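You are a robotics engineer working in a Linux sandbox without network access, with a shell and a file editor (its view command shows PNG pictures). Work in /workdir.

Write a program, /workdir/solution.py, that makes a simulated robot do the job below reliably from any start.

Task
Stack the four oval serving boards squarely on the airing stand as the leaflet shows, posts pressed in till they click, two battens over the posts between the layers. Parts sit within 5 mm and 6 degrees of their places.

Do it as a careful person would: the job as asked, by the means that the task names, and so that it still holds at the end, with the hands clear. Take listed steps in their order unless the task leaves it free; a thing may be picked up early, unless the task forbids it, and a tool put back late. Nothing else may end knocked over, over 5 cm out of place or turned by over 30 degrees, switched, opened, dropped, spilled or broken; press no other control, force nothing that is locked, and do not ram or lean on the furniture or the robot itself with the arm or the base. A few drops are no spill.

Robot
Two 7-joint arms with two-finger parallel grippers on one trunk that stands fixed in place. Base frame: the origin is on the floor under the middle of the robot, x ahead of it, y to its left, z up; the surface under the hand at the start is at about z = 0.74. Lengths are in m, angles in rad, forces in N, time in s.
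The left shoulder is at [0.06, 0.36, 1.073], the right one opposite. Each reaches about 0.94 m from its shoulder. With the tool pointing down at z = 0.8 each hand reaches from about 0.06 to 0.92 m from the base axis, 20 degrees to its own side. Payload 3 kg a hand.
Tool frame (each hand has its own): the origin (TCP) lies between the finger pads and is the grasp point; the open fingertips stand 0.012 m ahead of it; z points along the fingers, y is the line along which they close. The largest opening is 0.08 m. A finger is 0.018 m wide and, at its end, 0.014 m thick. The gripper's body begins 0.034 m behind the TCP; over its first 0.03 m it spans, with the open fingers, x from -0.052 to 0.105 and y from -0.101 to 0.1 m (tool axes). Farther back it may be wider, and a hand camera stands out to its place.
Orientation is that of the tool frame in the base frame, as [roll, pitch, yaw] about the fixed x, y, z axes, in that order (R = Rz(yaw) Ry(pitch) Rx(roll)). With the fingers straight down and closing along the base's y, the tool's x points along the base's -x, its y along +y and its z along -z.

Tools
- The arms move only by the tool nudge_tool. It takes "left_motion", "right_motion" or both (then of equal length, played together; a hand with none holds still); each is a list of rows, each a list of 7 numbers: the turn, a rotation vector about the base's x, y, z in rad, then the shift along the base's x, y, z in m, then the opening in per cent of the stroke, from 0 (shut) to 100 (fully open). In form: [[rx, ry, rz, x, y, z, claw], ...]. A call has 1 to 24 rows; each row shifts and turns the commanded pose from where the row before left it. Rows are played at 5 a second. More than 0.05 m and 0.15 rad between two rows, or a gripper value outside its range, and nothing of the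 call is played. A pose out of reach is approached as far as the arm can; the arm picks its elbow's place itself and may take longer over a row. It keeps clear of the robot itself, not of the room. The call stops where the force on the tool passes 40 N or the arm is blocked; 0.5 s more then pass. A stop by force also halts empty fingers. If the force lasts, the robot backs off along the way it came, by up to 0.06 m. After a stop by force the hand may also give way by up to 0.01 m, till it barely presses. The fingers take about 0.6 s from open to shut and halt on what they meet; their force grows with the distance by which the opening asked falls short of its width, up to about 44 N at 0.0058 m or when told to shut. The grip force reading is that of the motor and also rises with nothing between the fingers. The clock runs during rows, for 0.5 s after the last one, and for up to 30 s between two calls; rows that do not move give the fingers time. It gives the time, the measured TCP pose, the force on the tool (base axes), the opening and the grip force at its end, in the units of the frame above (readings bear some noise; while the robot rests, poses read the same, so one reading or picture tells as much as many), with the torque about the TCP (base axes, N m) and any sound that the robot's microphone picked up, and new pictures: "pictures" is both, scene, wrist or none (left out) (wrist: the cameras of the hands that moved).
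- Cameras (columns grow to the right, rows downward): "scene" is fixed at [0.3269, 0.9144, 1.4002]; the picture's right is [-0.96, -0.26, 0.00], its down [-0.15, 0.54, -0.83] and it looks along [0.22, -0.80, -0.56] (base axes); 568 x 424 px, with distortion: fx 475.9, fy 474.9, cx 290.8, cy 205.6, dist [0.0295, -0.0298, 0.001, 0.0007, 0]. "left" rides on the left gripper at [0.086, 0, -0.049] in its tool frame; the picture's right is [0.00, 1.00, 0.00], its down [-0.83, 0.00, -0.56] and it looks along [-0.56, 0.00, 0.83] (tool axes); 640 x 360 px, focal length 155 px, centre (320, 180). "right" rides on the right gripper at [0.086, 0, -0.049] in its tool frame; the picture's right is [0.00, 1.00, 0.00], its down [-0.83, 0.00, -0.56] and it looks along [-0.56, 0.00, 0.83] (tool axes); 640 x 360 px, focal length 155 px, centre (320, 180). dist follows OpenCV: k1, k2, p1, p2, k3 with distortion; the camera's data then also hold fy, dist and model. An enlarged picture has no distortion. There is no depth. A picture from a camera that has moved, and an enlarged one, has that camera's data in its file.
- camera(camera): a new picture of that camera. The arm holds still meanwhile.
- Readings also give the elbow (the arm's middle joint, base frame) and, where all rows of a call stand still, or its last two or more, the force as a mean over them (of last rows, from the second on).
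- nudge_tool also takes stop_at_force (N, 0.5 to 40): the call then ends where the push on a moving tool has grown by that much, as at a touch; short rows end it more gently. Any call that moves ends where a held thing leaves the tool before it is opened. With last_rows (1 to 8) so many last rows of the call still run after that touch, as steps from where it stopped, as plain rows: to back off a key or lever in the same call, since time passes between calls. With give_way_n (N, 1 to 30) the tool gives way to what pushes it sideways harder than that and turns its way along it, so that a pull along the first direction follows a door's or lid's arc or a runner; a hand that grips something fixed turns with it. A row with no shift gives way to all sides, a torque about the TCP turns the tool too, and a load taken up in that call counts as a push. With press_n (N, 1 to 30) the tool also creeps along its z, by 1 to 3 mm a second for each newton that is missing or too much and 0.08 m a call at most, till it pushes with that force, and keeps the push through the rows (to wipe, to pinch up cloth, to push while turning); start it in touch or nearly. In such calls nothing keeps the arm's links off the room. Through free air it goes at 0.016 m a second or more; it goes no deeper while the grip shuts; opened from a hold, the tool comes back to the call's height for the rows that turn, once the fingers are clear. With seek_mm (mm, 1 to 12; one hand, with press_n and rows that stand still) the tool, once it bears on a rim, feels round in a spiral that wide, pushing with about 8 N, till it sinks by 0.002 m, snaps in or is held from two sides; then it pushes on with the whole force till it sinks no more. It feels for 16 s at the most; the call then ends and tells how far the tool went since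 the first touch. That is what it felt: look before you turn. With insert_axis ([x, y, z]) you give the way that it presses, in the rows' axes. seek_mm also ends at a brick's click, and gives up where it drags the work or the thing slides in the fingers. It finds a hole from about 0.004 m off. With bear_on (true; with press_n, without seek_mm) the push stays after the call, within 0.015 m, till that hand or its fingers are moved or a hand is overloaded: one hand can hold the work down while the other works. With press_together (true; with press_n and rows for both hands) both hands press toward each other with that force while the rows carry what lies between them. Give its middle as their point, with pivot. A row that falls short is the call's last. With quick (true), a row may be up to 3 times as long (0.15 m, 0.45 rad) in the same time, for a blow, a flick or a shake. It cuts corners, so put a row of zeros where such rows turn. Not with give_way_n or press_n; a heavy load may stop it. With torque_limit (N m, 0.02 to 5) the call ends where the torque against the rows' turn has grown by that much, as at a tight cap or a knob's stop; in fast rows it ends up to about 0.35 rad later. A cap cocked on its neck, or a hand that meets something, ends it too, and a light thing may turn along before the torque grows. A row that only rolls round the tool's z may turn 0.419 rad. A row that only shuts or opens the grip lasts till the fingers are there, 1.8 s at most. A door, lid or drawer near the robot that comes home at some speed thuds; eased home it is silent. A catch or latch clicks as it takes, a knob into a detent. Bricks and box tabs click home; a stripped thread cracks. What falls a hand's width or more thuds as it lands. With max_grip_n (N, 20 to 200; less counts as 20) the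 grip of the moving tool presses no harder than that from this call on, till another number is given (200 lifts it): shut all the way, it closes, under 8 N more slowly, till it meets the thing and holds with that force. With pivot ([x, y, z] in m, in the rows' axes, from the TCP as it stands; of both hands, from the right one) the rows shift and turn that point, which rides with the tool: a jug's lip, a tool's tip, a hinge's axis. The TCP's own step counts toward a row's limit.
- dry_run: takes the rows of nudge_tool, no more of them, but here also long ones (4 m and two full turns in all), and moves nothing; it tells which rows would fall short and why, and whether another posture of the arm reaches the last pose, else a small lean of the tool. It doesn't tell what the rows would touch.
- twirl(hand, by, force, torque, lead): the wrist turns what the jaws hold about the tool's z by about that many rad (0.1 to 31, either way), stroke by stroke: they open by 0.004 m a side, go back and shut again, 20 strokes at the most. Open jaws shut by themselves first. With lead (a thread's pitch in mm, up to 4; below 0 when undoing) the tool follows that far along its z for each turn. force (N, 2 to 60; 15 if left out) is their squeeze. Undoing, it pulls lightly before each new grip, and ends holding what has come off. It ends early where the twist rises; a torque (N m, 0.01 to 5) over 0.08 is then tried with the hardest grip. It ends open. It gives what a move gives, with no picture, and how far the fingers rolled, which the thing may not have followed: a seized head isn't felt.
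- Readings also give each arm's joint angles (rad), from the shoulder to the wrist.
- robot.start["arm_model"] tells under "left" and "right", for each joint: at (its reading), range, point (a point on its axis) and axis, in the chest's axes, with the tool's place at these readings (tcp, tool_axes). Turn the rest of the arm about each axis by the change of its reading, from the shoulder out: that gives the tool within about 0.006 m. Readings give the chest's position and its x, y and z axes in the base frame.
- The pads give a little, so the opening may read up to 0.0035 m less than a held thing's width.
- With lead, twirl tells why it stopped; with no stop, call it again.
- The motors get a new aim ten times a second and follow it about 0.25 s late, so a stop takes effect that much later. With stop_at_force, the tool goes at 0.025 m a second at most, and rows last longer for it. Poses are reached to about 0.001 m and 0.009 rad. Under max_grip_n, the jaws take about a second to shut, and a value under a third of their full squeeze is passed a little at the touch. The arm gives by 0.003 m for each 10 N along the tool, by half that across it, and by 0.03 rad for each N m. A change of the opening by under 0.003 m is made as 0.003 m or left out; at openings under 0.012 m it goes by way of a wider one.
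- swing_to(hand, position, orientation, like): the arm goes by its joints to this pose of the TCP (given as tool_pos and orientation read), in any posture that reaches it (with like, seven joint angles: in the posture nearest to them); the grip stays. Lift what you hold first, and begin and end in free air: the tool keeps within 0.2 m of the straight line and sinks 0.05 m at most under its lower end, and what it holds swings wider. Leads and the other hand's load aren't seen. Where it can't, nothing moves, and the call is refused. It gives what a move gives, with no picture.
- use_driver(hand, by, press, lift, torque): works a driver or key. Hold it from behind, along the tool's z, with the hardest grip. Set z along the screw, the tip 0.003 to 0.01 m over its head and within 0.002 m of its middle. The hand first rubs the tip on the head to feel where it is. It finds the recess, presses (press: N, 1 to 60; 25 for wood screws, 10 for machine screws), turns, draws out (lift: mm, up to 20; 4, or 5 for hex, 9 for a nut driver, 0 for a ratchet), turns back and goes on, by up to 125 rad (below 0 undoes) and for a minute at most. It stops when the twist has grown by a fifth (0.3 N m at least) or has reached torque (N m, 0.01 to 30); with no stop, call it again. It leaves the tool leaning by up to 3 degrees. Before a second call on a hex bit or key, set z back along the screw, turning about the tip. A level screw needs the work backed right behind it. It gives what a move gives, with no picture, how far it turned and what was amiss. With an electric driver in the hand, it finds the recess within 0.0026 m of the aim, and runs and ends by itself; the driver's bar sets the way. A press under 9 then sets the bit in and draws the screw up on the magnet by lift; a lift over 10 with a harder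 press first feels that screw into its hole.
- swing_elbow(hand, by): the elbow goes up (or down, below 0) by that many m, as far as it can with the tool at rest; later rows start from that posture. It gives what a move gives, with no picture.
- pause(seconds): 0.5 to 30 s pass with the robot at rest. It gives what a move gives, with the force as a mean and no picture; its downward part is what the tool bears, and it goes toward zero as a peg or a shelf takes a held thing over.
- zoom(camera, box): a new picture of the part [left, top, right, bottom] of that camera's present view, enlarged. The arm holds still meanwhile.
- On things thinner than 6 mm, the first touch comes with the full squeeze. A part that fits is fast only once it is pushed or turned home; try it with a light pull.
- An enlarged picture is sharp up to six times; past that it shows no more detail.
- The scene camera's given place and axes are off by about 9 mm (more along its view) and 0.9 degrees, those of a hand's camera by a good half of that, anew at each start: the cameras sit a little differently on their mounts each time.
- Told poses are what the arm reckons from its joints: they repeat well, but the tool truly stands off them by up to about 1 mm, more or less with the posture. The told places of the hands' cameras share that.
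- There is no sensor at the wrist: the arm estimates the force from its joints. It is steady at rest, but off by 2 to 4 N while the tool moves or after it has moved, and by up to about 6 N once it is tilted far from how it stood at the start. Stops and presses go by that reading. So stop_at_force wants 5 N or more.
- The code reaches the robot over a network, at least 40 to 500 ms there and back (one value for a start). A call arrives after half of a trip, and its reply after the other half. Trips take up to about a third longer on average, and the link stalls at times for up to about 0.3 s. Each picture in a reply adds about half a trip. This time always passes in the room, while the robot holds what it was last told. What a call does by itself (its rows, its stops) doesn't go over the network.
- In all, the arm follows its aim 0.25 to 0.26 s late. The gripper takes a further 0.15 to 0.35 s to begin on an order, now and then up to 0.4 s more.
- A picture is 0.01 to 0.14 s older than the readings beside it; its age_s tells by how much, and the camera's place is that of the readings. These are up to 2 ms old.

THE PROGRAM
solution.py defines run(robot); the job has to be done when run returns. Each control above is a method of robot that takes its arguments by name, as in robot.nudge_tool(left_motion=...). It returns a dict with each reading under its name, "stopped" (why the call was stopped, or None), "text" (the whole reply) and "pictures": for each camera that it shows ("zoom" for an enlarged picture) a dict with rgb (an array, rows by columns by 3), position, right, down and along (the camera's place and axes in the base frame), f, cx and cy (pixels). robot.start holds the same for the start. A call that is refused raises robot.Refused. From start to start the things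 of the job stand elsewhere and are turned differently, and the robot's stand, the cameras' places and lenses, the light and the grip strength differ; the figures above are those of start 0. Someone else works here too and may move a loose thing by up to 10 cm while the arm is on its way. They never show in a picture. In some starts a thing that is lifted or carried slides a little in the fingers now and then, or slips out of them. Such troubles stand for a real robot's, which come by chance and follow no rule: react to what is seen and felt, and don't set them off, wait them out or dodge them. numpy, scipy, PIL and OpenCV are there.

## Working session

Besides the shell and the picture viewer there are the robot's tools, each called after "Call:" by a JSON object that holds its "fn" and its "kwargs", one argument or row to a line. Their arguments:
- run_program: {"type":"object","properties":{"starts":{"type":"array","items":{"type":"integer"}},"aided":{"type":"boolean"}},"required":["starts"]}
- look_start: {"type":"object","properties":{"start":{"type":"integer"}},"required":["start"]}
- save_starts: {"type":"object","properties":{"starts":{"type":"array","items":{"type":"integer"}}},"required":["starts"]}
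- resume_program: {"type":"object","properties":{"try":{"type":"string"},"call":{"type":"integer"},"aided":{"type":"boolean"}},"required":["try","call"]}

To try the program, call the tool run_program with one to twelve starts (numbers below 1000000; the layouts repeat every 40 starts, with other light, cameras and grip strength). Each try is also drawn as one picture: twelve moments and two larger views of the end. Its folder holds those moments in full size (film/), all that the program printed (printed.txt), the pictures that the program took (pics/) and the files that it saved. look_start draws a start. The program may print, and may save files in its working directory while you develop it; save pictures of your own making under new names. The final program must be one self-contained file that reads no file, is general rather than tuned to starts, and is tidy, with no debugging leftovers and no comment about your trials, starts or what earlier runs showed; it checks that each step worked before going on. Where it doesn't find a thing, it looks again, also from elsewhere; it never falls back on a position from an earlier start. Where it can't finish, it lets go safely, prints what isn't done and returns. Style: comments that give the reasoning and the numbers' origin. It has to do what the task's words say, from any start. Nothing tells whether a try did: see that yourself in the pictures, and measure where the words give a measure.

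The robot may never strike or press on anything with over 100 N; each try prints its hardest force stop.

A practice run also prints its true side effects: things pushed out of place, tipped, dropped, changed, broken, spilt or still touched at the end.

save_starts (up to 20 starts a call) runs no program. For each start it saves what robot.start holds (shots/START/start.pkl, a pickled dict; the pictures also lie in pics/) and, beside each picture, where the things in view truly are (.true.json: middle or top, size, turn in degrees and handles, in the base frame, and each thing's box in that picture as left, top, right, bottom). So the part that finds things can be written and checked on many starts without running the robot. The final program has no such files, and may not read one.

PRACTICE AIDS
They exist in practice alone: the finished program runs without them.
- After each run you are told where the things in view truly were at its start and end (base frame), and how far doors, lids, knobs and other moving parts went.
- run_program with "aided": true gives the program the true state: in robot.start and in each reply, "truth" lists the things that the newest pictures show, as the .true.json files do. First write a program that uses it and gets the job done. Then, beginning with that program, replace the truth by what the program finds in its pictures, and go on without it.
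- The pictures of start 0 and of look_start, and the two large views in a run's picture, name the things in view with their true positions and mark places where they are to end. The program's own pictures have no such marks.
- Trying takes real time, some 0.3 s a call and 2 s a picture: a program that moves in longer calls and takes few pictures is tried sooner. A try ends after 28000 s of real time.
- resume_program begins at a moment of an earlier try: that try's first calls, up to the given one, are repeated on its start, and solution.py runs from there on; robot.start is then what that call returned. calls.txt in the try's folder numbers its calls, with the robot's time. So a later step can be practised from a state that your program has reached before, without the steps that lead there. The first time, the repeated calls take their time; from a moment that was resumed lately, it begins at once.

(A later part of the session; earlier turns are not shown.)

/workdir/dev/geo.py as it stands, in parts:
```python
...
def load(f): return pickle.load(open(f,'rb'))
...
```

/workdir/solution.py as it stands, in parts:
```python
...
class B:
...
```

View /tmp/b.png

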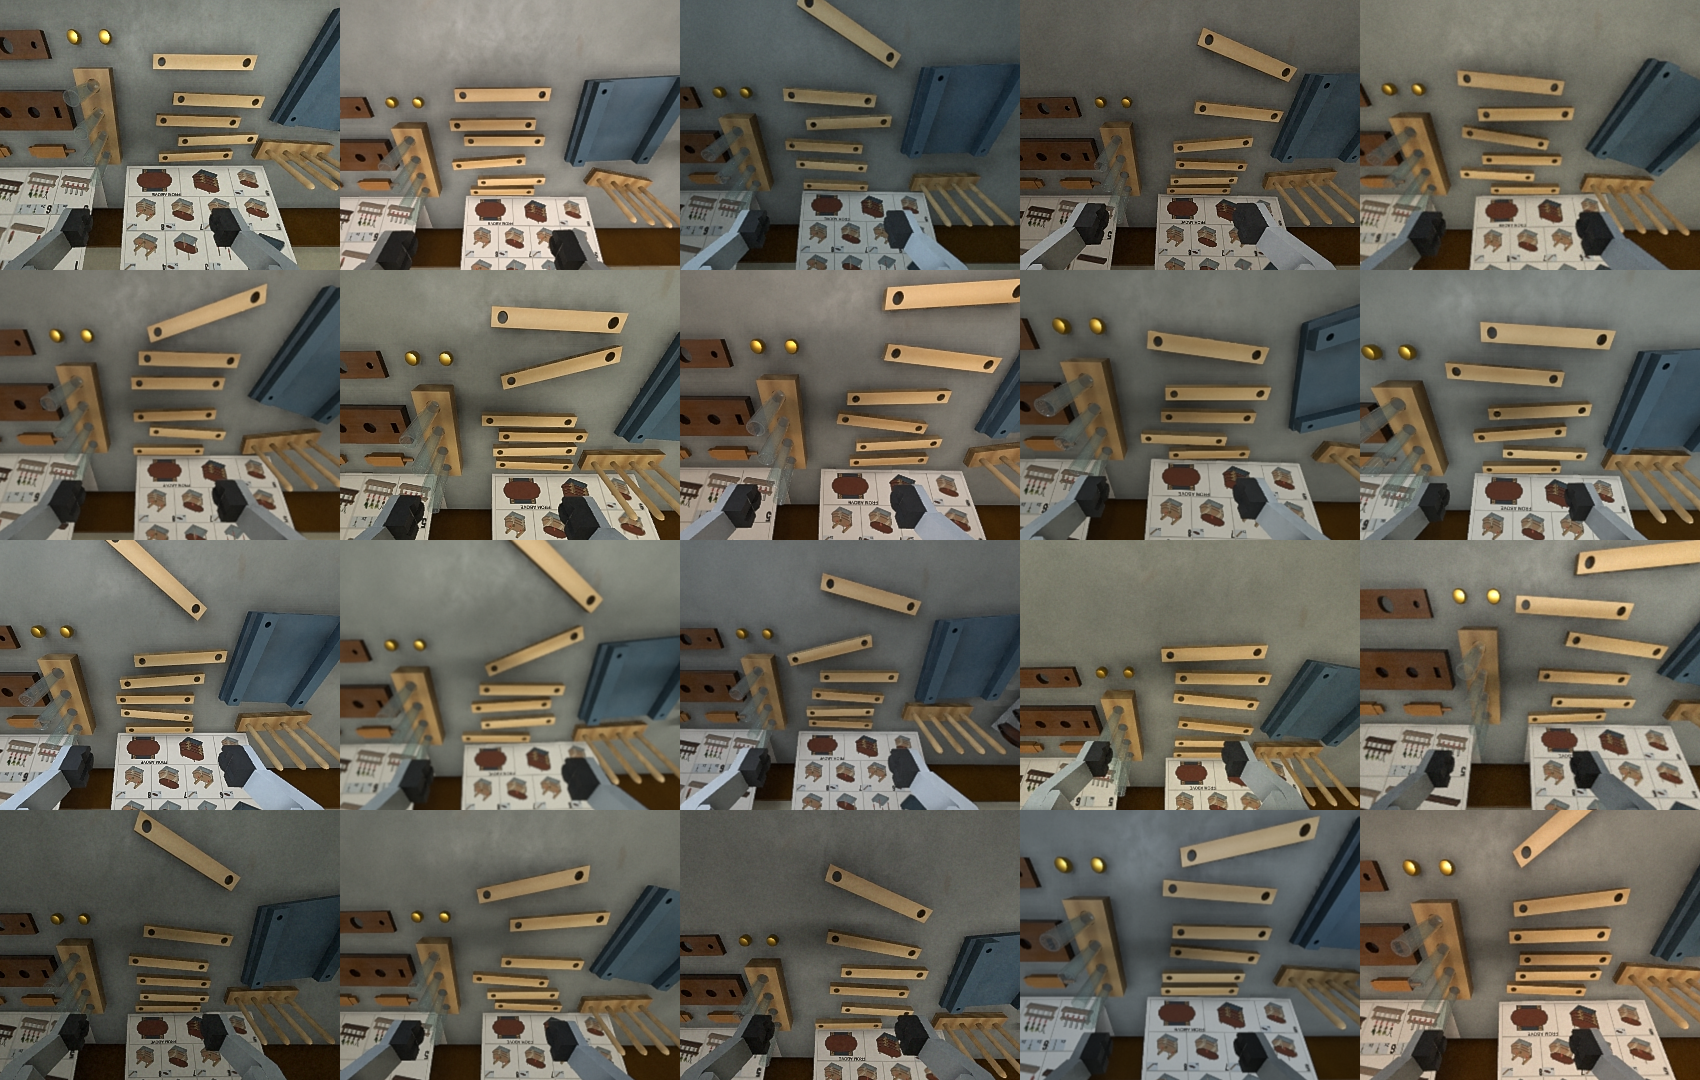

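```bash
cd /workdir
cat > dev/p1_base.py <<'E'
import cv2
import numpy as np
from scipy.optimize import least_squares, minimize
from scipy.spatial.transform import Rotation

# ----------------------------------------------------------------------------
# Sizes of the kit in metres, measured in calibrated close-up pictures.
# Stand frame: origin on the table under its middle, x along the boards, y along the rails.
# ----------------------------------------------------------------------------
TABLE = 0.74
RAIL_TOP = 0.042
HOLE_X, HOLE_Y = 0.086, 0.088
SOCKET_D = 0.0108
CORNERS = np.array([[-1, -1], [1, -1], [1, 1], [-1, 1]]) * [HOLE_X, HOLE_Y]
POST_R, POST_LEN, PEG_LEN = 0.007, 0.159, 0.015
BATTEN = np.array([0.208, 0.026, 0.020])
BOARD = np.array([0.320, 0.154, 0.018])
UP = np.array([0.0, 0.0, 1.0])


class Trouble(Exception):
    """A step could not be done."""


# ----------------------------------------------------------------------------
# Poses: 4 x 4 matrices. Angles given to these helpers are in degrees.
# ----------------------------------------------------------------------------
def shift(x=0.0, y=0.0, z=0.0):
    T = np.eye(4)
    T[:3, 3] = x, y, z
    return T


def turn(axis, degrees):
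    T = np.eye(4)
    T[:3, :3] = Rotation.from_euler(axis, degrees, degrees=True).as_matrix()
    return T


def flat(x, y, yaw, z=TABLE):
    """The pose of a thing that lies level."""
    return shift(x, y, z) @ turn("z", yaw)


def twist(v):
    """A pose from three shifts and a rotation vector."""
    T = shift(*v[:3])
    T[:3, :3] = Rotation.from_rotvec(v[3:6]).as_matrix()
    return T


def apply(T, points):
    return np.asarray(points, float) @ T[:3, :3].T + T[:3, 3]


def yaw_of(T):
    return np.degrees(np.arctan2(T[1, 0], T[0, 0]))


def wrap(angle, period=360.0):
    return (angle + period / 2) % period - period / 2


def between(A, B):
    """Rotation vector and shift, in base axes, that lead from pose A to pose B."""
    return Rotation.from_matrix(B[:3, :3] @ A[:3, :3].T).as_rotvec(), B[:3, 3] - A[:3, 3]


def at_height(T, z):
    return shift(z=z - T[2, 3]) @ T


def hand_down(point, yaw=0.0, lean=0.0):
    """Fingers down. At yaw 0 the camera is on the robot's side and the jaws close along y.
    A positive lean (about the closing line) lowers the camera and points the fingers away from it."""
    return shift(*point) @ turn("z", yaw) @ np.diag([-1.0, 1, -1, 1]) @ turn("y", -lean)


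inv = np.linalg.inv
E
cat > dev/p2_arm.py <<'E'


# ----------------------------------------------------------------------------
# The arms
# ----------------------------------------------------------------------------
STROKE = 0.08


class Chain:
    """Forward and inverse kinematics of one arm, from the model that the robot gives."""

    def __init__(self, model, chest):
        self.rest = np.array(model["at"])
        self.low, self.high = np.array(model["range"]).T
        self.points = apply(chest, model["point"])
        axes = np.array(model["axis"]) @ chest[:3, :3].T
        self.axes = axes / np.linalg.norm(axes, axis=1, keepdims=True)
        tool = shift(*model["tcp"])
        tool[:3, :3] = Rotation.from_matrix(np.array(model["tool_axes"]).T).as_matrix()
        self.tool = chest @ tool

    def forward(self, q):
        """Tool poses, joint places and joint axes for a batch of postures."""
        T = np.tile(np.eye(4), (len(q), 1, 1))
        points, axes = [], []
        for j, (point, axis) in enumerate(zip(self.points, self.axes)):
            points.append(T[:, :3, :3] @ point + T[:, :3, 3])
            axes.append(T[:, :3, :3] @ axis)
            step = np.tile(np.eye(4), (len(q), 1, 1))
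            step[:, :3, :3] = Rotation.from_rotvec(np.outer(q[:, j] - self.rest[j], axis)).as_matrix()
            step[:, :3, 3] = point - step[:, :3, :3] @ point
            T = T @ step
        return T @ self.tool, np.stack(points, 1), np.stack(axes, 1)

    def solve(self, goal, seeds, margin=0.06, rounds=60):
        """Those postures, found from the seeds, that reach the goal clear of the joints' limits."""
        q = np.array(seeds, float)
        for _ in range(rounds):
            T, points, axes = self.forward(q)
            error = np.hstack([goal[:3, 3] - T[:, :3, 3], 0.3 * Rotation.from_matrix(
                goal[:3, :3] @ T[:, :3, :3].transpose(0, 2, 1)).as_rotvec()])
            reached = np.linalg.norm(error, axis=1) < 3e-4
            if reached.all():
                break
            J = np.concatenate([np.cross(axes, T[:, None, :3, 3] - points), 0.3 * axes], 2)
            step = (J @ np.linalg.solve(J.transpose(0, 2, 1) @ J + 2e-4 * np.eye(6), error[..., None]))[..., 0]
            step /= np.maximum(1, np.abs(step).max(1, keepdims=True) / 0.3)
            q = np.clip(q + step, self.low + margin, self.high - margin)
        return q[reached]


class Arm:
    """One arm with its gripper. Rows are relative to the commanded pose, so that is tracked."""

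    def __init__(self, robot, side, readings):
        self.robot, self.side, self.readings = robot, side, readings
        chest = shift(*readings["chest position"])
        chest[:3, :3] = np.array(readings["chest axes"]).T
        self.chain = Chain(readings["arm_model"][side], chest)
        self.aim = self.pose
        self.gap = min(self.opening, STROKE)

    @property
    def pose(self):
        T = shift(*self.readings[self.side + "_tool_pos"])
        T[:3, :3] = Rotation.from_euler("xyz", self.readings[self.side + "_orientation"]).as_matrix()
        return T

    @property
    def opening(self):
        return self.readings[self.side + "_opening"]

    @property
    def force(self):
        return np.array(self.readings[self.side + "_ft_force"])

    @property
    def joints(self):
        return np.array(self.readings[self.side + "_joint angles"])

    def play(self, rows, **options):
        reply = self.robot.nudge_tool(**{self.side + "_motion": rows}, **options)
        self.readings.update(reply)
        return reply

    def rows(self, goals, step, gaps=None):
        """Rows along straight lines through the goals; a row turns 3 rad for each metre it may go."""
        rows, last, gap = [], self.aim, self.gap
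        for k, goal in enumerate(goals):
            spin, way = between(last, goal)
            count = int(max(1, np.ceil(max(np.linalg.norm(way), np.linalg.norm(spin) / 3) / step)))
            new_gap = gap if gaps is None else gaps[k]
            for width in np.linspace(gap, new_gap, count + 1)[1:]:
                rows.append([float(v) for v in (*spin / count, *way / count, np.clip(100 * width / STROKE, 0, 100))])
            last, gap = goal, new_gap
        return rows

    def move(self, *goals, step=0.04, gaps=None, **options):
        """Go through the goals; returns why the arm stopped early, or None."""
        rows = self.rows(goals, step, gaps)
        for first in range(0, len(rows), 24):
            part = rows[first:first + 24]
            reply = self.play(part, **options)
            self.gap = part[-1][6] * STROKE / 100
            if reply["stopped"]:
                self.aim = self.pose
                return reply["stopped"]
        self.aim = goals[-1]
        return None

    def grip(self, gap, **options):
        self.gap = gap
        self.play([[0.0] * 6 + [100 * gap / STROKE]] * 2, **options)
E
cat > dev/p3_eye.py <<'E'


# ----------------------------------------------------------------------------
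# The hand cameras
# ----------------------------------------------------------------------------
class View:
    """A picture with its pinhole camera; pixel k has its middle at coordinate k."""

    def __init__(self, picture, mount_error, grey):
        self.rgb = np.asarray(picture["rgb"])
        self.f = picture["f"]
        self.centre = np.array([picture["cx"], picture["cy"]]) - 0.5
        self.told = shift(*picture["position"])
        axes = np.column_stack([picture["right"], picture["down"], picture["along"]])
        self.told[:3, :3] = Rotation.from_matrix(axes).as_matrix()
        self.pose = self.told @ twist(mount_error)
        self.grey = grey

    def project(self, points):
        local = (np.asarray(points, float) - self.pose[:3, 3]) @ self.pose[:3, :3]
        return self.centre + self.f * local[..., :2] / np.maximum(local[..., 2:], 1e-3)

    def rays(self, pixels):
        xy = (np.asarray(pixels, float) - self.centre) / self.f
        return np.concatenate([xy, np.ones_like(xy[..., :1])], -1) @ self.pose[:3, :3].T

    def on_level(self, pixels, z):
        rays = self.rays(pixels)
        return self.pose[:3, 3] + rays * ((z - self.pose[2, 3]) / rays[..., 2:])

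    def sample(self, image, points):
        """Values of an image at points in space (a 2-D array of them); 0 outside the picture."""
        uv = self.project(points).astype(np.float32)
        return cv2.remap(image, uv[..., 0], uv[..., 1], cv2.INTER_LINEAR)

    @property
    def balanced(self):
        """The picture in units of the table's grey, which takes out brightness and colour cast."""
        return cv2.GaussianBlur(self.rgb.astype(np.float32), (0, 0), 0.7) / self.grey


def level_grid(frame, half_x, half_y, cell):
    """Points on the xy plane of a frame, rows along its y and columns along its x."""
    x, y = np.meshgrid(np.arange(-half_x, half_x + cell / 2, cell), np.arange(-half_y, half_y + cell / 2, cell))
    return apply(frame, np.stack([x, y, 0 * x], -1))


class Eye:
    """The camera of one hand, with what has been learnt about its mount and its colours."""

    def __init__(self, arm, picture):
        self.arm = arm
        self.mount_error = np.zeros(6)
        first = View(picture, self.mount_error, None)
        self.mount = inv(arm.pose) @ first.told
        self.lens = {key: picture[key] for key in ("f", "cx", "cy")}
        self.size = np.array(first.rgb.shape[1::-1])
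        self.grey = table_grey(first)

    def look(self, points=None):
        """A picture; enlarged on the given points, if any."""
        robot, side = self.arm.robot, self.arm.side
        if points is not None:
            local = apply(inv(self.arm.pose @ self.mount @ twist(self.mount_error)), np.reshape(points, (-1, 3)))
            pixels = [self.lens["cx"], self.lens["cy"]] + self.lens["f"] * local[:, :2] / np.maximum(local[:, 2:], 0.01)
            pixels = np.clip(pixels, 0, self.size)
            low, high = pixels.min(0), pixels.max(0)
            part = max(((high - low) / self.size).max(), 1 / 6)      # six times is the sharpest
            if part < 0.9:
                corner = np.clip((low + high - part * self.size) / 2, 0, (1 - part) * self.size)
                box = [float(v) for v in (*corner, *(corner + part * self.size - 1e-6))]
                return View(robot.zoom(camera=side, box=box)["pictures"]["zoom"], self.mount_error, self.grey)
        return View(robot.camera(camera=side)["pictures"][side], self.mount_error, self.grey)


def table_grey(view):
    """The table's colour: the median over the work area, which is mostly bare table."""
    image = view.rgb.astype(np.float32)
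    values = view.sample(image, level_grid(flat(0.56, view.pose[1, 3], 0), 0.24, 0.45, 0.005)).reshape(-1, 3)
    values = values[values.min(1) > 25]
    values = values[values.max(1) < 1.4 * values.min(1)]
    return np.median(values, 0).astype(np.float32)
E
cat > /tmp/a.py <<'E'
import pickle
for p in ['p1_base','p2_arm','p3_eye']: exec(open(f'dev/{p}.py').read())
from PIL import Image
ims=[]
for s in range(40):
    d=pickle.load(open(f'shots/{s}/start.pkl','rb'))
    o=[]
    for h in ('left','right'):
        a=Arm(None,h,d); e=Eye(a,d['pictures'][h]); o.append(e.grey)
        T=a.chain.forward(a.joints[None])[0][0]
        if s==0: print(np.round(T-a.pose,4), np.round(e.mount,4))
    v=View(d['pictures']['left'],np.zeros(6),o[0])
    b=v.sample(v.balanced,level_grid(flat(.62,.2,90,.76),.55,.33,.003))[::1,::-1]
    ims.append(np.clip(b*110,0,255).astype(np.uint8))
    print(s,o[0],o[1],d['pictures']['left']['f'],d['pictures']['right']['f'],end=' | ')
Image.fromarray(np.vstack([np.hstack(ims[i*4:i*4+4]) for i in range(5)])).save('/tmp/a.png')
E
python3 /tmp/a.py
```

```text
[[-0.     -0.0004  0.0007  0.0003]
 [-0.0004  0.      0.     -0.0005]
 [-0.0007  0.      0.      0.0002]
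 [ 0.      0.      0.      0.    ]] [[-1.000e-03 -8.269e-01 -5.623e-01  8.630e-02]
 [ 1.000e+00 -2.100e-03  1.300e-03  2.000e-04]
 [-2.200e-03 -5.623e-01  8.269e-01 -4.890e-02]
 [ 0.000e+00  0.000e+00  0.000e+00  1.000e+00]]
[[ 0.     -0.0011  0.0013 -0.0001]
 [-0.0011 -0.     -0.0009 -0.    ]
 [-0.0013 -0.0009  0.      0.0003]
 [ 0.      0.      0.      0.    ]] [[-8.000e-04 -8.265e-01 -5.629e-01  8.590e-02]
 [ 1.000e+00 -1.400e-03  8.000e-04  2.000e-04]
 [-1.400e-03 -5.629e-01  8.265e-01 -4.920e-02]
 [ 0.000e+00  0.000e+00  0.000e+00  1.000e+00]]
0 [ 97.90625 101.9707   95.03125] [86.15625 83.54883 73.40625] 155.0 155.0 | 1 [ 91.30371 102.625   101.125  ] [85.319824 91.31152  86.40088 ] 155.0 155.0 | 2 [ 99.85449 102.17676  91.87402] [97.5625   98.       87.890625] 155.0 155.0 | 3 [96.93164 94.55371 83.90625] [80.30469 79.36328 71.92383] 155.0 155.0 | 4 [90.39453  92.       84.484375] [87.70264  93.791016 90.28906 ] 155.0 155.0 | 5 [98.76172 98.875   93.3125 ] [90.69629 89.97656 81.05859] 155.0 155.0 | 6 [71.87695 72.75    67.875  ] [80.13965 80.22461 72.63672] 155.0 155.0 | 7 [75.56445 80.38721 79.25586] [73.70508 83.14844 84.     ] 155.0 155.0 | 8 [102.46875 103.       94.6582 ] [105.29297 110.43945 103.5625 ] 155.0 155.0 | 9 [105.12891 106.01611  96.50195] [65.9668   66.453125 60.273438] 155.0 155.0 | 10 [144.19775 142.93213 126.01953] [141.92188  130.84668  113.728516] 155.0 155.0 | 11 [97.23926  94.59473  81.671875] [95.      95.      82.96875] 155.0 155.0 | 12 [84.4126  85.50781 84.5918 ] [83.18506 79.45215 74.59375] 155.0 155.0 | 13 [90.177734 92.68701  85.62793 ] [105.50879 109.03467  99.67139] 155.0 155.0 | 14 [70.4375  75.06445 73.35742] [51.524902 53.84375  51.27539 ] 155.0 155.0 | 15 [83.0791  89.84375 86.53125] [105.99707 109.48486 104.4707 ] 155.0 155.0 |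 16 [74.78711 74.45361 70.28125] [59.265625 56.875    54.55957 ] 155.0 155.0 | 17 [86.96484  92.771484 89.350586] [103.859375  99.99609   91.53125 ] 155.0 155.0 | 18 [125.12305 126.71875 113.8667 ] [102.      104.8125   94.04297] 155.0 155.0 | 19 [78.1582  81.69141 79.24219] [68.98193 70.68164 63.63086] 155.0 155.0 | 20 [118.34033 122.1875  113.875  ] [103.99512  106.85547  100.984375] 155.0 155.0 | 21 [108.450195 112.34375  110.421875] [133.45312 130.3789  122.21387] 155.0 155.0 | 22 [68.81055 75.05469 73.57031] [69.96289 76.96484 76.33984] 155.0 155.0 | 23 [81.947754 78.44922  69.825195] [78.0625  76.40332 69.12109] 155.0 155.0 | 24 [97.59375  96.90625  88.237305] [105.98633 104.5918   92.375  ] 155.0 155.0 | 25 [77.85986 78.87402 76.76074] [95.87256  94.851074 88.36133 ] 155.0 155.0 | 26 [136.24414  131.35645  113.197266] [111.01758  110.39111   98.552734] 155.0 155.0 | 27 [ 98.47168  100.561035  95.375   ] [105.71777 100.90918  94.75   ] 155.0 155.0 | 28 [101.6875  104.79297  98.125  ] [84.40625 85.15625 80.68359] 155.0 155.0 | 29 [96.48926 97.09766 93.47656] [104.02344 107.17676 101.75   ] 155.0 155.0 | 30 [106.75    109.81055 104.23242] [108.65625 110.8125  104.90625] 155.0 155.0 | 31 [103.30469  108.84375  105.796875] [109.791016 112.       102.375   ] 155.0 155.0 | 32 [102.75293 102.58789  98.1875 ] [88.90283 91.24219 89.125  ] 155.0 155.0 | 33 [108.25391 107.46094  94.21875] [114.73535  113.6875    98.265625] 155.0 155.0 | 34 [94.478516 98.54297  90.9209  ] [106.5625  105.93555  96.79492] 155.0 155.0 | 35 [82.46484  82.461914 75.484375] [70.4458  72.79883 66.60254] 155.0 155.0 | 36 [75.375    71.20996  63.273438] [95.07617 95.6875  87.21875] 155.0 155.0 | 37 [86.177734 90.25781  85.84375 ] [85.      84.75    78.84375] 155.0 155.0 | 38 [87.75    94.99805 93.3125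 ] [84.180664 90.49609  92.      ] 155.0 155.0 | 39 [115.78125  115.80664  106.015625] [111.06641  103.598145  91.223145] 155.0 155.0 | 
```

View /tmp/a.png

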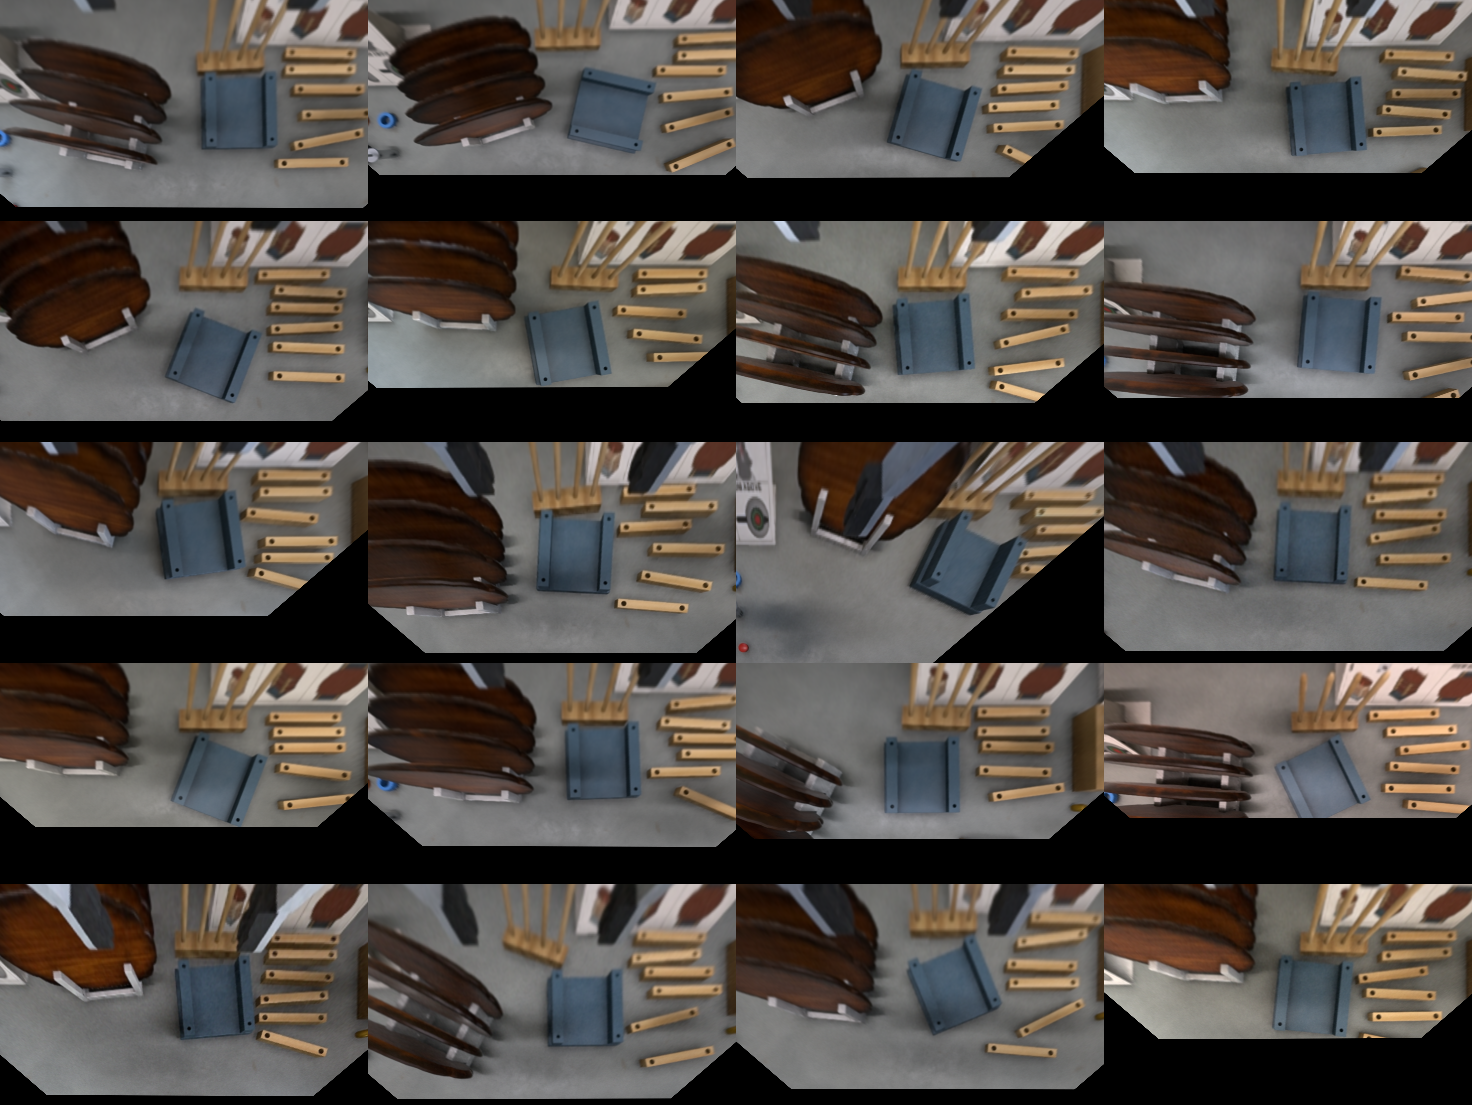

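```bash
cd /workdir; cat > dev/p4_holes.py <<'E'


# ----------------------------------------------------------------------------
# Finding holes, and with them the stand and the battens
# ----------------------------------------------------------------------------
def dark_spots(view, z, diameter, is_material):
    """Middles of round dark spots of this diameter in a material whose top is at height z."""
    cell = diameter / 8
    grid = level_grid(flat(0.62, view.pose[1, 3], 0, z), 0.34, 0.42, cell)
    image = view.sample(view.balanced, grid)
    radius = np.hypot(*np.mgrid[-7:8, -7:8])
    disc, ring = (np.float32(m) / m.sum() for m in (radius < 3, (radius > 4.7) & (radius < 6.3)))
    around = cv2.filter2D(image, -1, ring)
    light = image.sum(2)
    # Against the dimmest part of the ring, so that edges and corners give nothing.
    dimmest = cv2.erode(cv2.GaussianBlur(light, (0, 0), 0.8), np.uint8(ring > 0))
    depth = (dimmest - cv2.filter2D(light, -1, disc)) / (around.sum(2) + 0.05) * is_material(around)
    peaks = (depth > 0.12) & (depth == cv2.dilate(depth, np.ones((9, 9), np.uint8)))
    return grid[peaks][np.argsort(-depth[peaks])][:40]


def is_blue(colour):
    return (colour[..., 2] > 1.12 * colour[..., 0]) & (colour[..., 2] > 0.25)


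def is_pale_wood(colour):
    return (colour[..., 0] > 1.3 * colour[..., 2]) & (colour[..., 1] > 0.68 * colour[..., 0]) & (colour[..., 0] > 0.7)


def hole_middle(view, guess, diameter):
    """The middle of a level round hole near the guess, from its rim; None if there is no such rim."""
    light = view.balanced.sum(2)
    angles = np.linspace(0, 2 * np.pi, 48, endpoint=False)
    out = np.column_stack([np.cos(angles), np.sin(angles), 0 * angles])
    middle = np.array(guess, float)
    for reach in (0.6, 0.4, 0.25):
        radii = diameter / 2 * np.linspace(1 - reach, 1 + reach, 61)
        profiles = view.sample(light, middle + out[:, None] * radii[:, None])
        rise = np.maximum(np.gradient(cv2.GaussianBlur(profiles, (7, 1), 0), axis=1), 0)
        rise = np.maximum(rise - 0.6 * rise.max(1, keepdims=True), 0) + 1e-9
        rim = rise @ radii / rise.sum(1)
        fit = least_squares(lambda p: out[:, :2] @ p[:2] + p[2] - rim, [0, 0, diameter / 2], loss="cauchy", f_scale=2e-4)
        middle[:2] += fit.x[:2]
    round_enough = np.percentile(np.abs(fit.fun), 70) < 0.0005 and abs(2 * fit.x[2] / diameter - 1) < 0.15
    return middle if round_enough else None


def fit_level_pose(model, seen):
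    """The level pose that carries the model's xy points onto those seen, and the largest misfit."""
    a, b = model[:, :2] - model[:, :2].mean(0), seen[:, :2] - seen[:, :2].mean(0)
    T = flat(0, 0, np.degrees(np.arctan2(np.sum(a[:, 0] * b[:, 1] - a[:, 1] * b[:, 0]), np.sum(a * b))))
    T[:2, 3] = seen[:, :2].mean(0) - T[:2, :2] @ model[:, :2].mean(0)
    return T, np.linalg.norm(model[:, :2] @ T[:2, :2].T + T[:2, 3] - seen[:, :2], axis=1).max()


def sockets_of(stand):
    return apply(stand, np.column_stack([CORNERS, np.full(4, RAIL_TOP)]))


def find_sockets(view):
    """The four empty sockets, in the order of CORNERS, or None."""
    spots = dark_spots(view, TABLE + RAIL_TOP, SOCKET_D, is_blue)
    best, least = None, 0.012
    for a in spots:
        for b in spots:
            if abs(np.linalg.norm(b - a) - 2 * HOLE_X) < 0.015:
                side = np.cross(UP, b - a) * HOLE_Y / HOLE_X
                four = np.array([spots[np.linalg.norm(spots - p, axis=1).argmin()] for p in (a, b, b + side, a + side)])
                misfit = fit_level_pose(CORNERS, four)[1]
                if misfit < least:
                    best, least = four, misfit
    if best is None:
        return None
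    middles = [hole_middle(view, p, SOCKET_D) for p in best]
    if any(p is None for p in middles):
        return None
    # The pattern is 4 mm longer along the rails; the stand's y is to point away from the robot.
    orders = [np.roll(middles, k, 0) for k in range(4)]
    orders = [o for o in orders if (o[2] + o[3] - o[0] - o[1])[0] > 0]
    return min(orders, key=lambda o: fit_level_pose(CORNERS, o)[1])


def calibrate(sightings):
    """The camera's mount error and the stand's pose from (view, four sockets) pairs.
    The mount is said to be off by about 5 mm and 0.5 degrees; the arm's own error is below 1 mm."""
    first = sightings[0][1]
    rays = []
    for view, four in sightings:
        four = min((np.roll(four, k, 0) for k in range(4)), key=lambda o: np.abs(o - first).sum())
        rays.append((view.told, view.rays(view.project(four)) @ view.pose[:3, :3]))

    def misfits(p):
        found = []
        for told, local in rays:
            pose = told @ twist(p[:6])
            way = local @ pose[:3, :3].T
            seen = pose[:3, 3] + way * (TABLE + RAIL_TOP + p[6] - pose[2, 3]) / way[:, 2:]
            found.append(seen[:, :2].ravel() - p[7:])
        return np.array(found)

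    spread = np.array([0.004] * 3 + [0.007] * 3 + [0.0003])
    fit = least_squares(lambda p: np.r_[misfits(p).ravel() / 0.0003, p[:7] / spread],
                        np.r_[np.zeros(7), first[:, :2].ravel()], x_scale=1e-3)
    return fit.x[:6], fit.x[7:].reshape(4, 2), misfits(fit.x)
E
cat > dev/dbg.py <<'E'


import pickle as _pk
from PIL import Image as _Im
def keep(name, view, **extra):
    _Im.fromarray(view.rgb).save(name + '.png')
    _pk.dump(dict(view.__dict__, **extra), open(name + '.pkl', 'wb'))
_play = Arm.play
_log = open('log.txt', 'a')
def log(*a):
    print(*a, file=_log, flush=True)
def _logged(self, rows, **o):
    r = _play(self, rows, **o)
    known = ('left_', 'right_', 'chest', 'time_s')
    extra = [l for l in r['text'].split('\n') if not l.startswith(known)]
    log(f"{r['time_s']:.1f}", self.side[0], len(rows), o or '', 'p', r[self.side + '_tool_pos'], 'F', r[self.side + '_ft_force'], 'T', r[self.side + '_torque'],
        'op', r[self.side + '_opening'], r[self.side + '_grip_force'], 'q', np.round(self.joints, 2).tolist(), extra or '')
    return r
Arm.play = _logged
np.set_printoptions(precision=4, suppress=True, linewidth=200)
E
cat > dev/e3.py <<'E'
def viewpoint(eye, target, yaw, lean, distance, above=15):
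    T = hand_down([0,0,0], yaw, lean); C = T @ eye.mount @ turn('x', above)
    return shift(*(np.array(target) - C[:3,3] - distance*C[:3,2])) @ T
def run(robot):
    R=dict(robot.start); L=Arm(robot,'left',R); Rt=Arm(robot,'right',R)
    eye=Eye(L,R['pictures']['left'])
    def go(a,*T,**k):
        s=a.move(*T,**k); w,d=between(T[-1],a.pose); log('   err',d*1000,np.degrees(w),s); return s
    go(Rt,hand_down([.45,-.4,1.1]))
    go(L,at_height(L.aim,1.08),hand_down([.6,.13,1.08],0,10))
    v=eye.look(); four=find_sockets(v); log(four)
    c=four.mean(0); S=[]
    for i,(yaw,lean,d) in enumerate([(0,10,.27),(80,0,.27),(80,30,.3),(0,-15,.3),(-80,0,.27),(-80,30,.3),(-160,10,.27),(0,30,.3)]):
        go(L,viewpoint(eye,c,yaw,lean,d))
        v=eye.look(apply(shift(*c),(four-c)*1.2)); keep(f'cal{i}',v); f=find_sockets(v); log(f is not None)
        if f is not None: S.append((v,f))
    m,P,res=calibrate(S); eye.mount_error=m
    log(m,P,res*1000,sep='\n')
    stand,mis=fit_level_pose(CORNERS,P); log(stand,yaw_of(stand),mis)
    posts=sorted([t['centre'] for t in robot.start['truth'] if t['name']=='corner post'],key=lambda p:-p[1])
    holes=sockets_of(stand)
    for k,(p,h) in enumerate(zip(posts,holes[[3,2,0,1]])):
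        lean=15
        G=hand_down([p[0],p[1],.888],0,lean)
        go(L,shift(z=.1)@G,gaps=[.08])
        keep(f'pre{k}',eye.look([[p[0]+a,p[1]+b,z] for a in(-.02,.02) for b in (-.06,.06) for z in (.75,.92)]))
        go(L,shift(z=.04)@G,gaps=[.026])
        go(L,G,step=.015)
        L.grip(0)
        go(L,shift(z=.03)@G,step=.008)
        go(L,shift(z=.19)@G)
        off=np.array([0,0,.888-.747])
        H=hand_down(h+off,0,lean)
        go(L,at_height(H,1.08)); go(L,shift(z=.02)@H); go(L,shift(z=.003)@H,step=.005)
        keep(f'ov{k}',eye.look([h+[a,b,z] for a in(-.01,.01) for b in (-.01,.01) for z in (0,.03)]),tool=L.pose,hole=h)
        keep(f'ow{k}',eye.look(),tool=L.pose,hole=h)
        go(L,shift(z=-.012)@H,step=.002,stop_at_force=6)
        L.play([[0]*7]*3); 
        L.play([[0]*7]*5,press_n=10,seek_mm=3,insert_axis=[0,0,-1]); L.aim=L.pose
        log('depth',(H[2,3]-L.pose[2,3])*1000, (L.pose[:2,3]-H[:2,3])*1000)
        L.play([[0]*7]*8,press_n=28,insert_axis=[0,0,-1]); L.aim=L.pose
        log('depth',(H[2,3]-L.pose[2,3])*1000, (L.pose[:2,3]-H[:2,3])*1000)
        keep(f'in{k}',eye.look([h+[a,b,z] for a in(-.01,.01) for b in (-.01,.01) for z in (0,.03)]),tool=L.pose,hole=h)
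        L.grip(.04); go(L,shift(z=.1)@L.aim)
    L.grip(.08)
    go(L,viewpoint(eye,c,0,10,.33)); keep('all',eye.look())
    _pk.dump((m,stand),open('state.pkl','wb'))
E
cat > dev/mk.sh <<'E'
#!/bin/sh
# experiment build: library + debug hooks + one experiment
cd /workdir; cat dev/p[0-9]_*.py dev/dbg.py "$@" > solution.py; python3 -m py_compile solution.py
E
chmod +x dev/mk.sh; dev/mk.sh dev/e3.py
cat > /tmp/a.py <<'E'
import pickle,json
for p in ['p1_base','p2_arm','p3_eye','p4_holes']: exec(open(f'dev/{p}.py').read())
for s in range(40):
    d=pickle.load(open(f'shots/{s}/start.pkl','rb'))
    a=Arm(None,'left',d); e=Eye(a,d['pictures']['left'])
    v=View(d['pictures']['left'],np.zeros(6),e.grey); f=find_sockets(v)
    t=[t for t in json.load(open(f'shots/{s}/pics/000_scene.true.json'))['things']+json.load(open(f'shots/{s}/pics/000_left.true.json'))['things'] if t['name']=='airing stand'][0]
    if f is None: print(s,None,d['left_tool_pos'],d['right_tool_pos'],d['left_orientation'],end=' | '); continue
    T,m=fit_level_pose(CORNERS,f); print(s,np.round((T[:2,3]-t['centre'][:2])*1000),round(wrap(yaw_of(T)-t['yaw'],180)),round(m*1000,1),end=' | ')
E
python3 /tmp/a.py
```

```text
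0 [-4. -6.] 0 1.4 | 1 [1. 0.] 0 3.6 | 2 [8. 1.] 0 1.2 | 3 [-2.  2.] 0 3.2 | 4 [-3. -5.] 0 1.0 | 5 [-1.  4.] 0 1.8 | 6 [-7. -6.] -1 0.4 | 7 [-9. -5.] 0 3.0 | 8 [  2. -13.] 0 2.0 | 9 [ 5. -1.] 0 1.1 | 10 None [0.3973, 0.6102, 0.9887] [0.4947, -0.3215, 1.095] [-3.142, 0.0, 3.142] | 11 [-1.  2.] 1 1.2 | 12 [ 4. -1.] 0 1.0 | 13 [-4. -1.] 0 3.2 | 14 [ 5. -4.] 0 1.0 | 15 None [0.6652, 0.1848, 1.0612] [0.5359, -0.2215, 1.0413] [-3.141, 0.0, 3.141] | 16 [-3.  4.] 0 3.1 | 17 [-0.  1.] 0 5.0 | 18 [-1.  7.] -1 1.7 | 19 [-1. -3.] 0 1.5 | 20 None [0.3514, 0.662, 1.0082] [0.6303, -0.2393, 1.0776] [3.141, 0.0, -3.14] | 21 [ 3. -4.] 0 0.8 | 22 None [0.6304, 0.2077, 1.0035] [0.534, -0.1863, 1.0729] [3.142, 0.0, 3.138] | 23 [-4. -1.] 0 3.7 | 24 [-2. -1.] 0 4.0 | 25 None [0.6161, 0.2585, 0.996] [0.5779, -0.2536, 1.0589] [3.141, 0.0, 3.14] | 26 [-2. -2.] 1 1.0 | 27 [-1.  4.] -1 1.0 | 28 [-5. -1.] 0 1.6 | 29 [-8. -4.] 1 1.6 | 30 [ 2. -6.] 0 2.5 | 31 [-3. 10.] 0 2.6 | 32 [-0.  2.] 0 5.2 | 33 [-4. -5.] 1 1.3 | 34 [ 8. -0.] 0 2.8 | 35 [ 3. -2.] 0 1.8 | 36 [5. 2.] 1 1.0 | 37 None [0.4514, 0.7324, 1.0068] [0.4624, -0.2437, 1.0135] [3.14, -0.002, -3.142] | 38 None [0.6481, 0.1125, 1.0916] [0.6038, -0.3515, 1.0277] [-3.141, 0.002, -3.14] | 39 [ 3. -4.] 0 0.7 | 
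```

Call:
{"fn": "run_program", "kwargs": {
  "starts": [0],
  "aided": true
}}

```text
start 0: the program crashed; ended at 28 s after 19 calls; force stops 0; side effects: none; picture: runs/007_start0/film.png
truly, at the start (base frame, m): airing stand middle [0.617, 0.043, 0.761], turned -89.0 degrees; oval serving board middle [0.496, 0.423, 0.832], turned -101.0 degrees; spacer batten middle [0.468, -0.18, 0.75], turned -179.0 degrees; spacer batten middle [0.538, -0.227, 0.75], turned -169.0 degrees; oval serving board middle [0.553, 0.411, 0.832], turned -101.0 degrees; spacer batten middle [0.613, -0.253, 0.75], turned -178.0 degrees; spacer batten middle [0.688, -0.23, 0.75], turned 180.0 degrees; oval serving board middle [0.61, 0.4, 0.832], turned -101.0 degrees; spacer batten middle [0.747, -0.203, 0.75], turned -180.0 degrees; spacer batten middle [0.796, -0.204, 0.75], turned 179.0 degrees; oval serving board middle [0.667, 0.388, 0.832], turned -101.0 degrees; corner post middle [0.77, 0.142, 0.826], turned 93.0 degrees; corner post middle [0.773, 0.092, 0.826], turned 93.0 degrees; corner post middle [0.775, 0.042, 0.826], turned 93.0 degrees; corner post middle [0.778, -0.008, 0.826], turned 93.0 degrees; glass tube middle [0.595, -0.455, 0.818], turned 90.0 degrees
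truly, at the end (base frame, m): airing stand middle [0.617, 0.043, 0.761], turned -89.0 degrees; oval serving board middle [0.496, 0.423, 0.832], turned -101.0 degrees; spacer batten middle [0.468, -0.18, 0.75], turned -179.0 degrees; spacer batten middle [0.538, -0.227, 0.75], turned -169.0 degrees; oval serving board middle [0.553, 0.411, 0.832], turned -101.0 degrees; spacer batten middle [0.613, -0.253, 0.75], turned -178.0 degrees; spacer batten middle [0.688, -0.23, 0.75], turned 180.0 degrees; oval serving board middle [0.61, 0.4, 0.832], turned -101.0 degrees; spacer batten middle [0.747, -0.203, 0.75], turned -180.0 degrees; spacer batten middle [0.796, -0.204, 0.75], turned 179.0 degrees; oval serving board middle [0.667, 0.388, 0.832], turned -101.0 degrees; corner post middle [0.77, 0.142, 0.826], turned 93.0 degrees; corner post middle [0.773, 0.092, 0.826], turned 93.0 degrees; corner post middle [0.775, 0.042, 0.826], turned 93.0 degrees; corner post middle [0.778, -0.008, 0.826], turned 93.0 degrees; glass tube middle [0.595, -0.455, 0.818], turned 90.0 degrees
Traceback (most recent call last):
  File "solution.py", line 416, in run
    log(m,P,res*1000,sep='\n')
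    ~~~^^^^^^^^^^^^^^^^^^^^^^^
TypeError: log() got an unexpected keyword argument 'sep'
```

```bash
cd /workdir; sed -i 's/^def log(\*a):/def log(*a, **k):/; s/print(\*a, file=_log, flush=True)/print(*a, file=_log, flush=True, **k)/' dev/dbg.py; dev/mk.sh dev/e3.py; grep err runs/007_start0/log.txt
```

```text
   err [-0.6 -0.3  0. ] [ 0.0913 -0.1146  0.034 ] None
   err [ 0.4 -0.9  0. ] [0.0898 0.2024 0.0496] None
   err [-0.5221 -0.7272 -0.4803] [0.2027 0.0306 0.0696] None
   err [ 0.317  -0.4879  0.3438] [0.1386 0.1265 0.0763] None
   err [-0.2597 -1.3841  0.1363] [0.1272 0.2593 0.1793] None
   err [-0.2775  0.1257 -0.8176] [-0.1991 -0.1027 -0.1527] None
   err [ 0.6153 -0.0397 -1.4562] [-0.1714 -0.3547 -0.4193] None
   err [ 0.0428 -0.4252 -1.0637] [-0.1528 -0.2578 -0.0588] None
   err [ 0.1166  0.794  -1.7803] [ 0.1231  0.2557 -0.3263] None
   err [0.7354 1.3257 0.3363] [-0.4261 -0.0806 -0.1552] None
```

Call:
{"fn": "run_program", "kwargs": {
  "starts": [0],
  "aided": true
}}

```text
start 0: the program ran to its end; ended at 190 s after 98 calls; force stops 0; side effects: none; picture: runs/008_start0/film.png
truly, at the start (base frame, m): airing stand middle [0.617, 0.043, 0.761], turned -89.0 degrees; oval serving board middle [0.496, 0.423, 0.832], turned -101.0 degrees; spacer batten middle [0.468, -0.18, 0.75], turned -179.0 degrees; spacer batten middle [0.538, -0.227, 0.75], turned -169.0 degrees; oval serving board middle [0.553, 0.411, 0.832], turned -101.0 degrees; spacer batten middle [0.613, -0.253, 0.75], turned -178.0 degrees; spacer batten middle [0.688, -0.23, 0.75], turned 180.0 degrees; oval serving board middle [0.61, 0.4, 0.832], turned -101.0 degrees; spacer batten middle [0.747, -0.203, 0.75], turned -180.0 degrees; spacer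 batten middle [0.796, -0.204, 0.75], turned 179.0 degrees; oval serving board middle [0.667, 0.388, 0.832], turned -101.0 degrees; corner post middle [0.77, 0.142, 0.826], turned 93.0 degrees; corner post middle [0.773, 0.092, 0.826], turned 93.0 degrees; corner post middle [0.775, 0.042, 0.826], turned 93.0 degrees; corner post middle [0.778, -0.008, 0.826], turned 93.0 degrees; glass tube middle [0.595, -0.455, 0.818], turned 90.0 degrees
truly, at the end (base frame, m): airing stand middle [0.616, 0.042, 0.761], turned -89.0 degrees; oval serving board middle [0.496, 0.423, 0.832], turned -101.0 degrees; spacer batten middle [0.468, -0.18, 0.75], turned -179.0 degrees; spacer batten middle [0.538, -0.227, 0.75], turned -169.0 degrees; oval serving board middle [0.553, 0.411, 0.832], turned -101.0 degrees; spacer batten middle [0.613, -0.253, 0.75], turned -178.0 degrees; spacer batten middle [0.688, -0.23, 0.75], turned 180.0 degrees; oval serving board middle [0.61, 0.4, 0.832], turned -101.0 degrees; spacer batten middle [0.747, -0.203, 0.75], turned -180.0 degrees; spacer batten middle [0.796, -0.204, 0.75], turned 179.0 degrees; oval serving board middle [0.667, 0.388, 0.832], turned -101.0 degrees; corner post middle [0.701, 0.129, 0.848], turned 110.0 degrees; corner post middle [0.705, -0.041, 0.847], turned 96.0 degrees; corner post middle [0.588, 0.06, 0.767], turned -117.0 degrees; corner post middle [0.611, -0.043, 0.789], turned 91.0 degrees; glass tube middle [0.595, -0.455, 0.818], turned 90.0 degrees
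```

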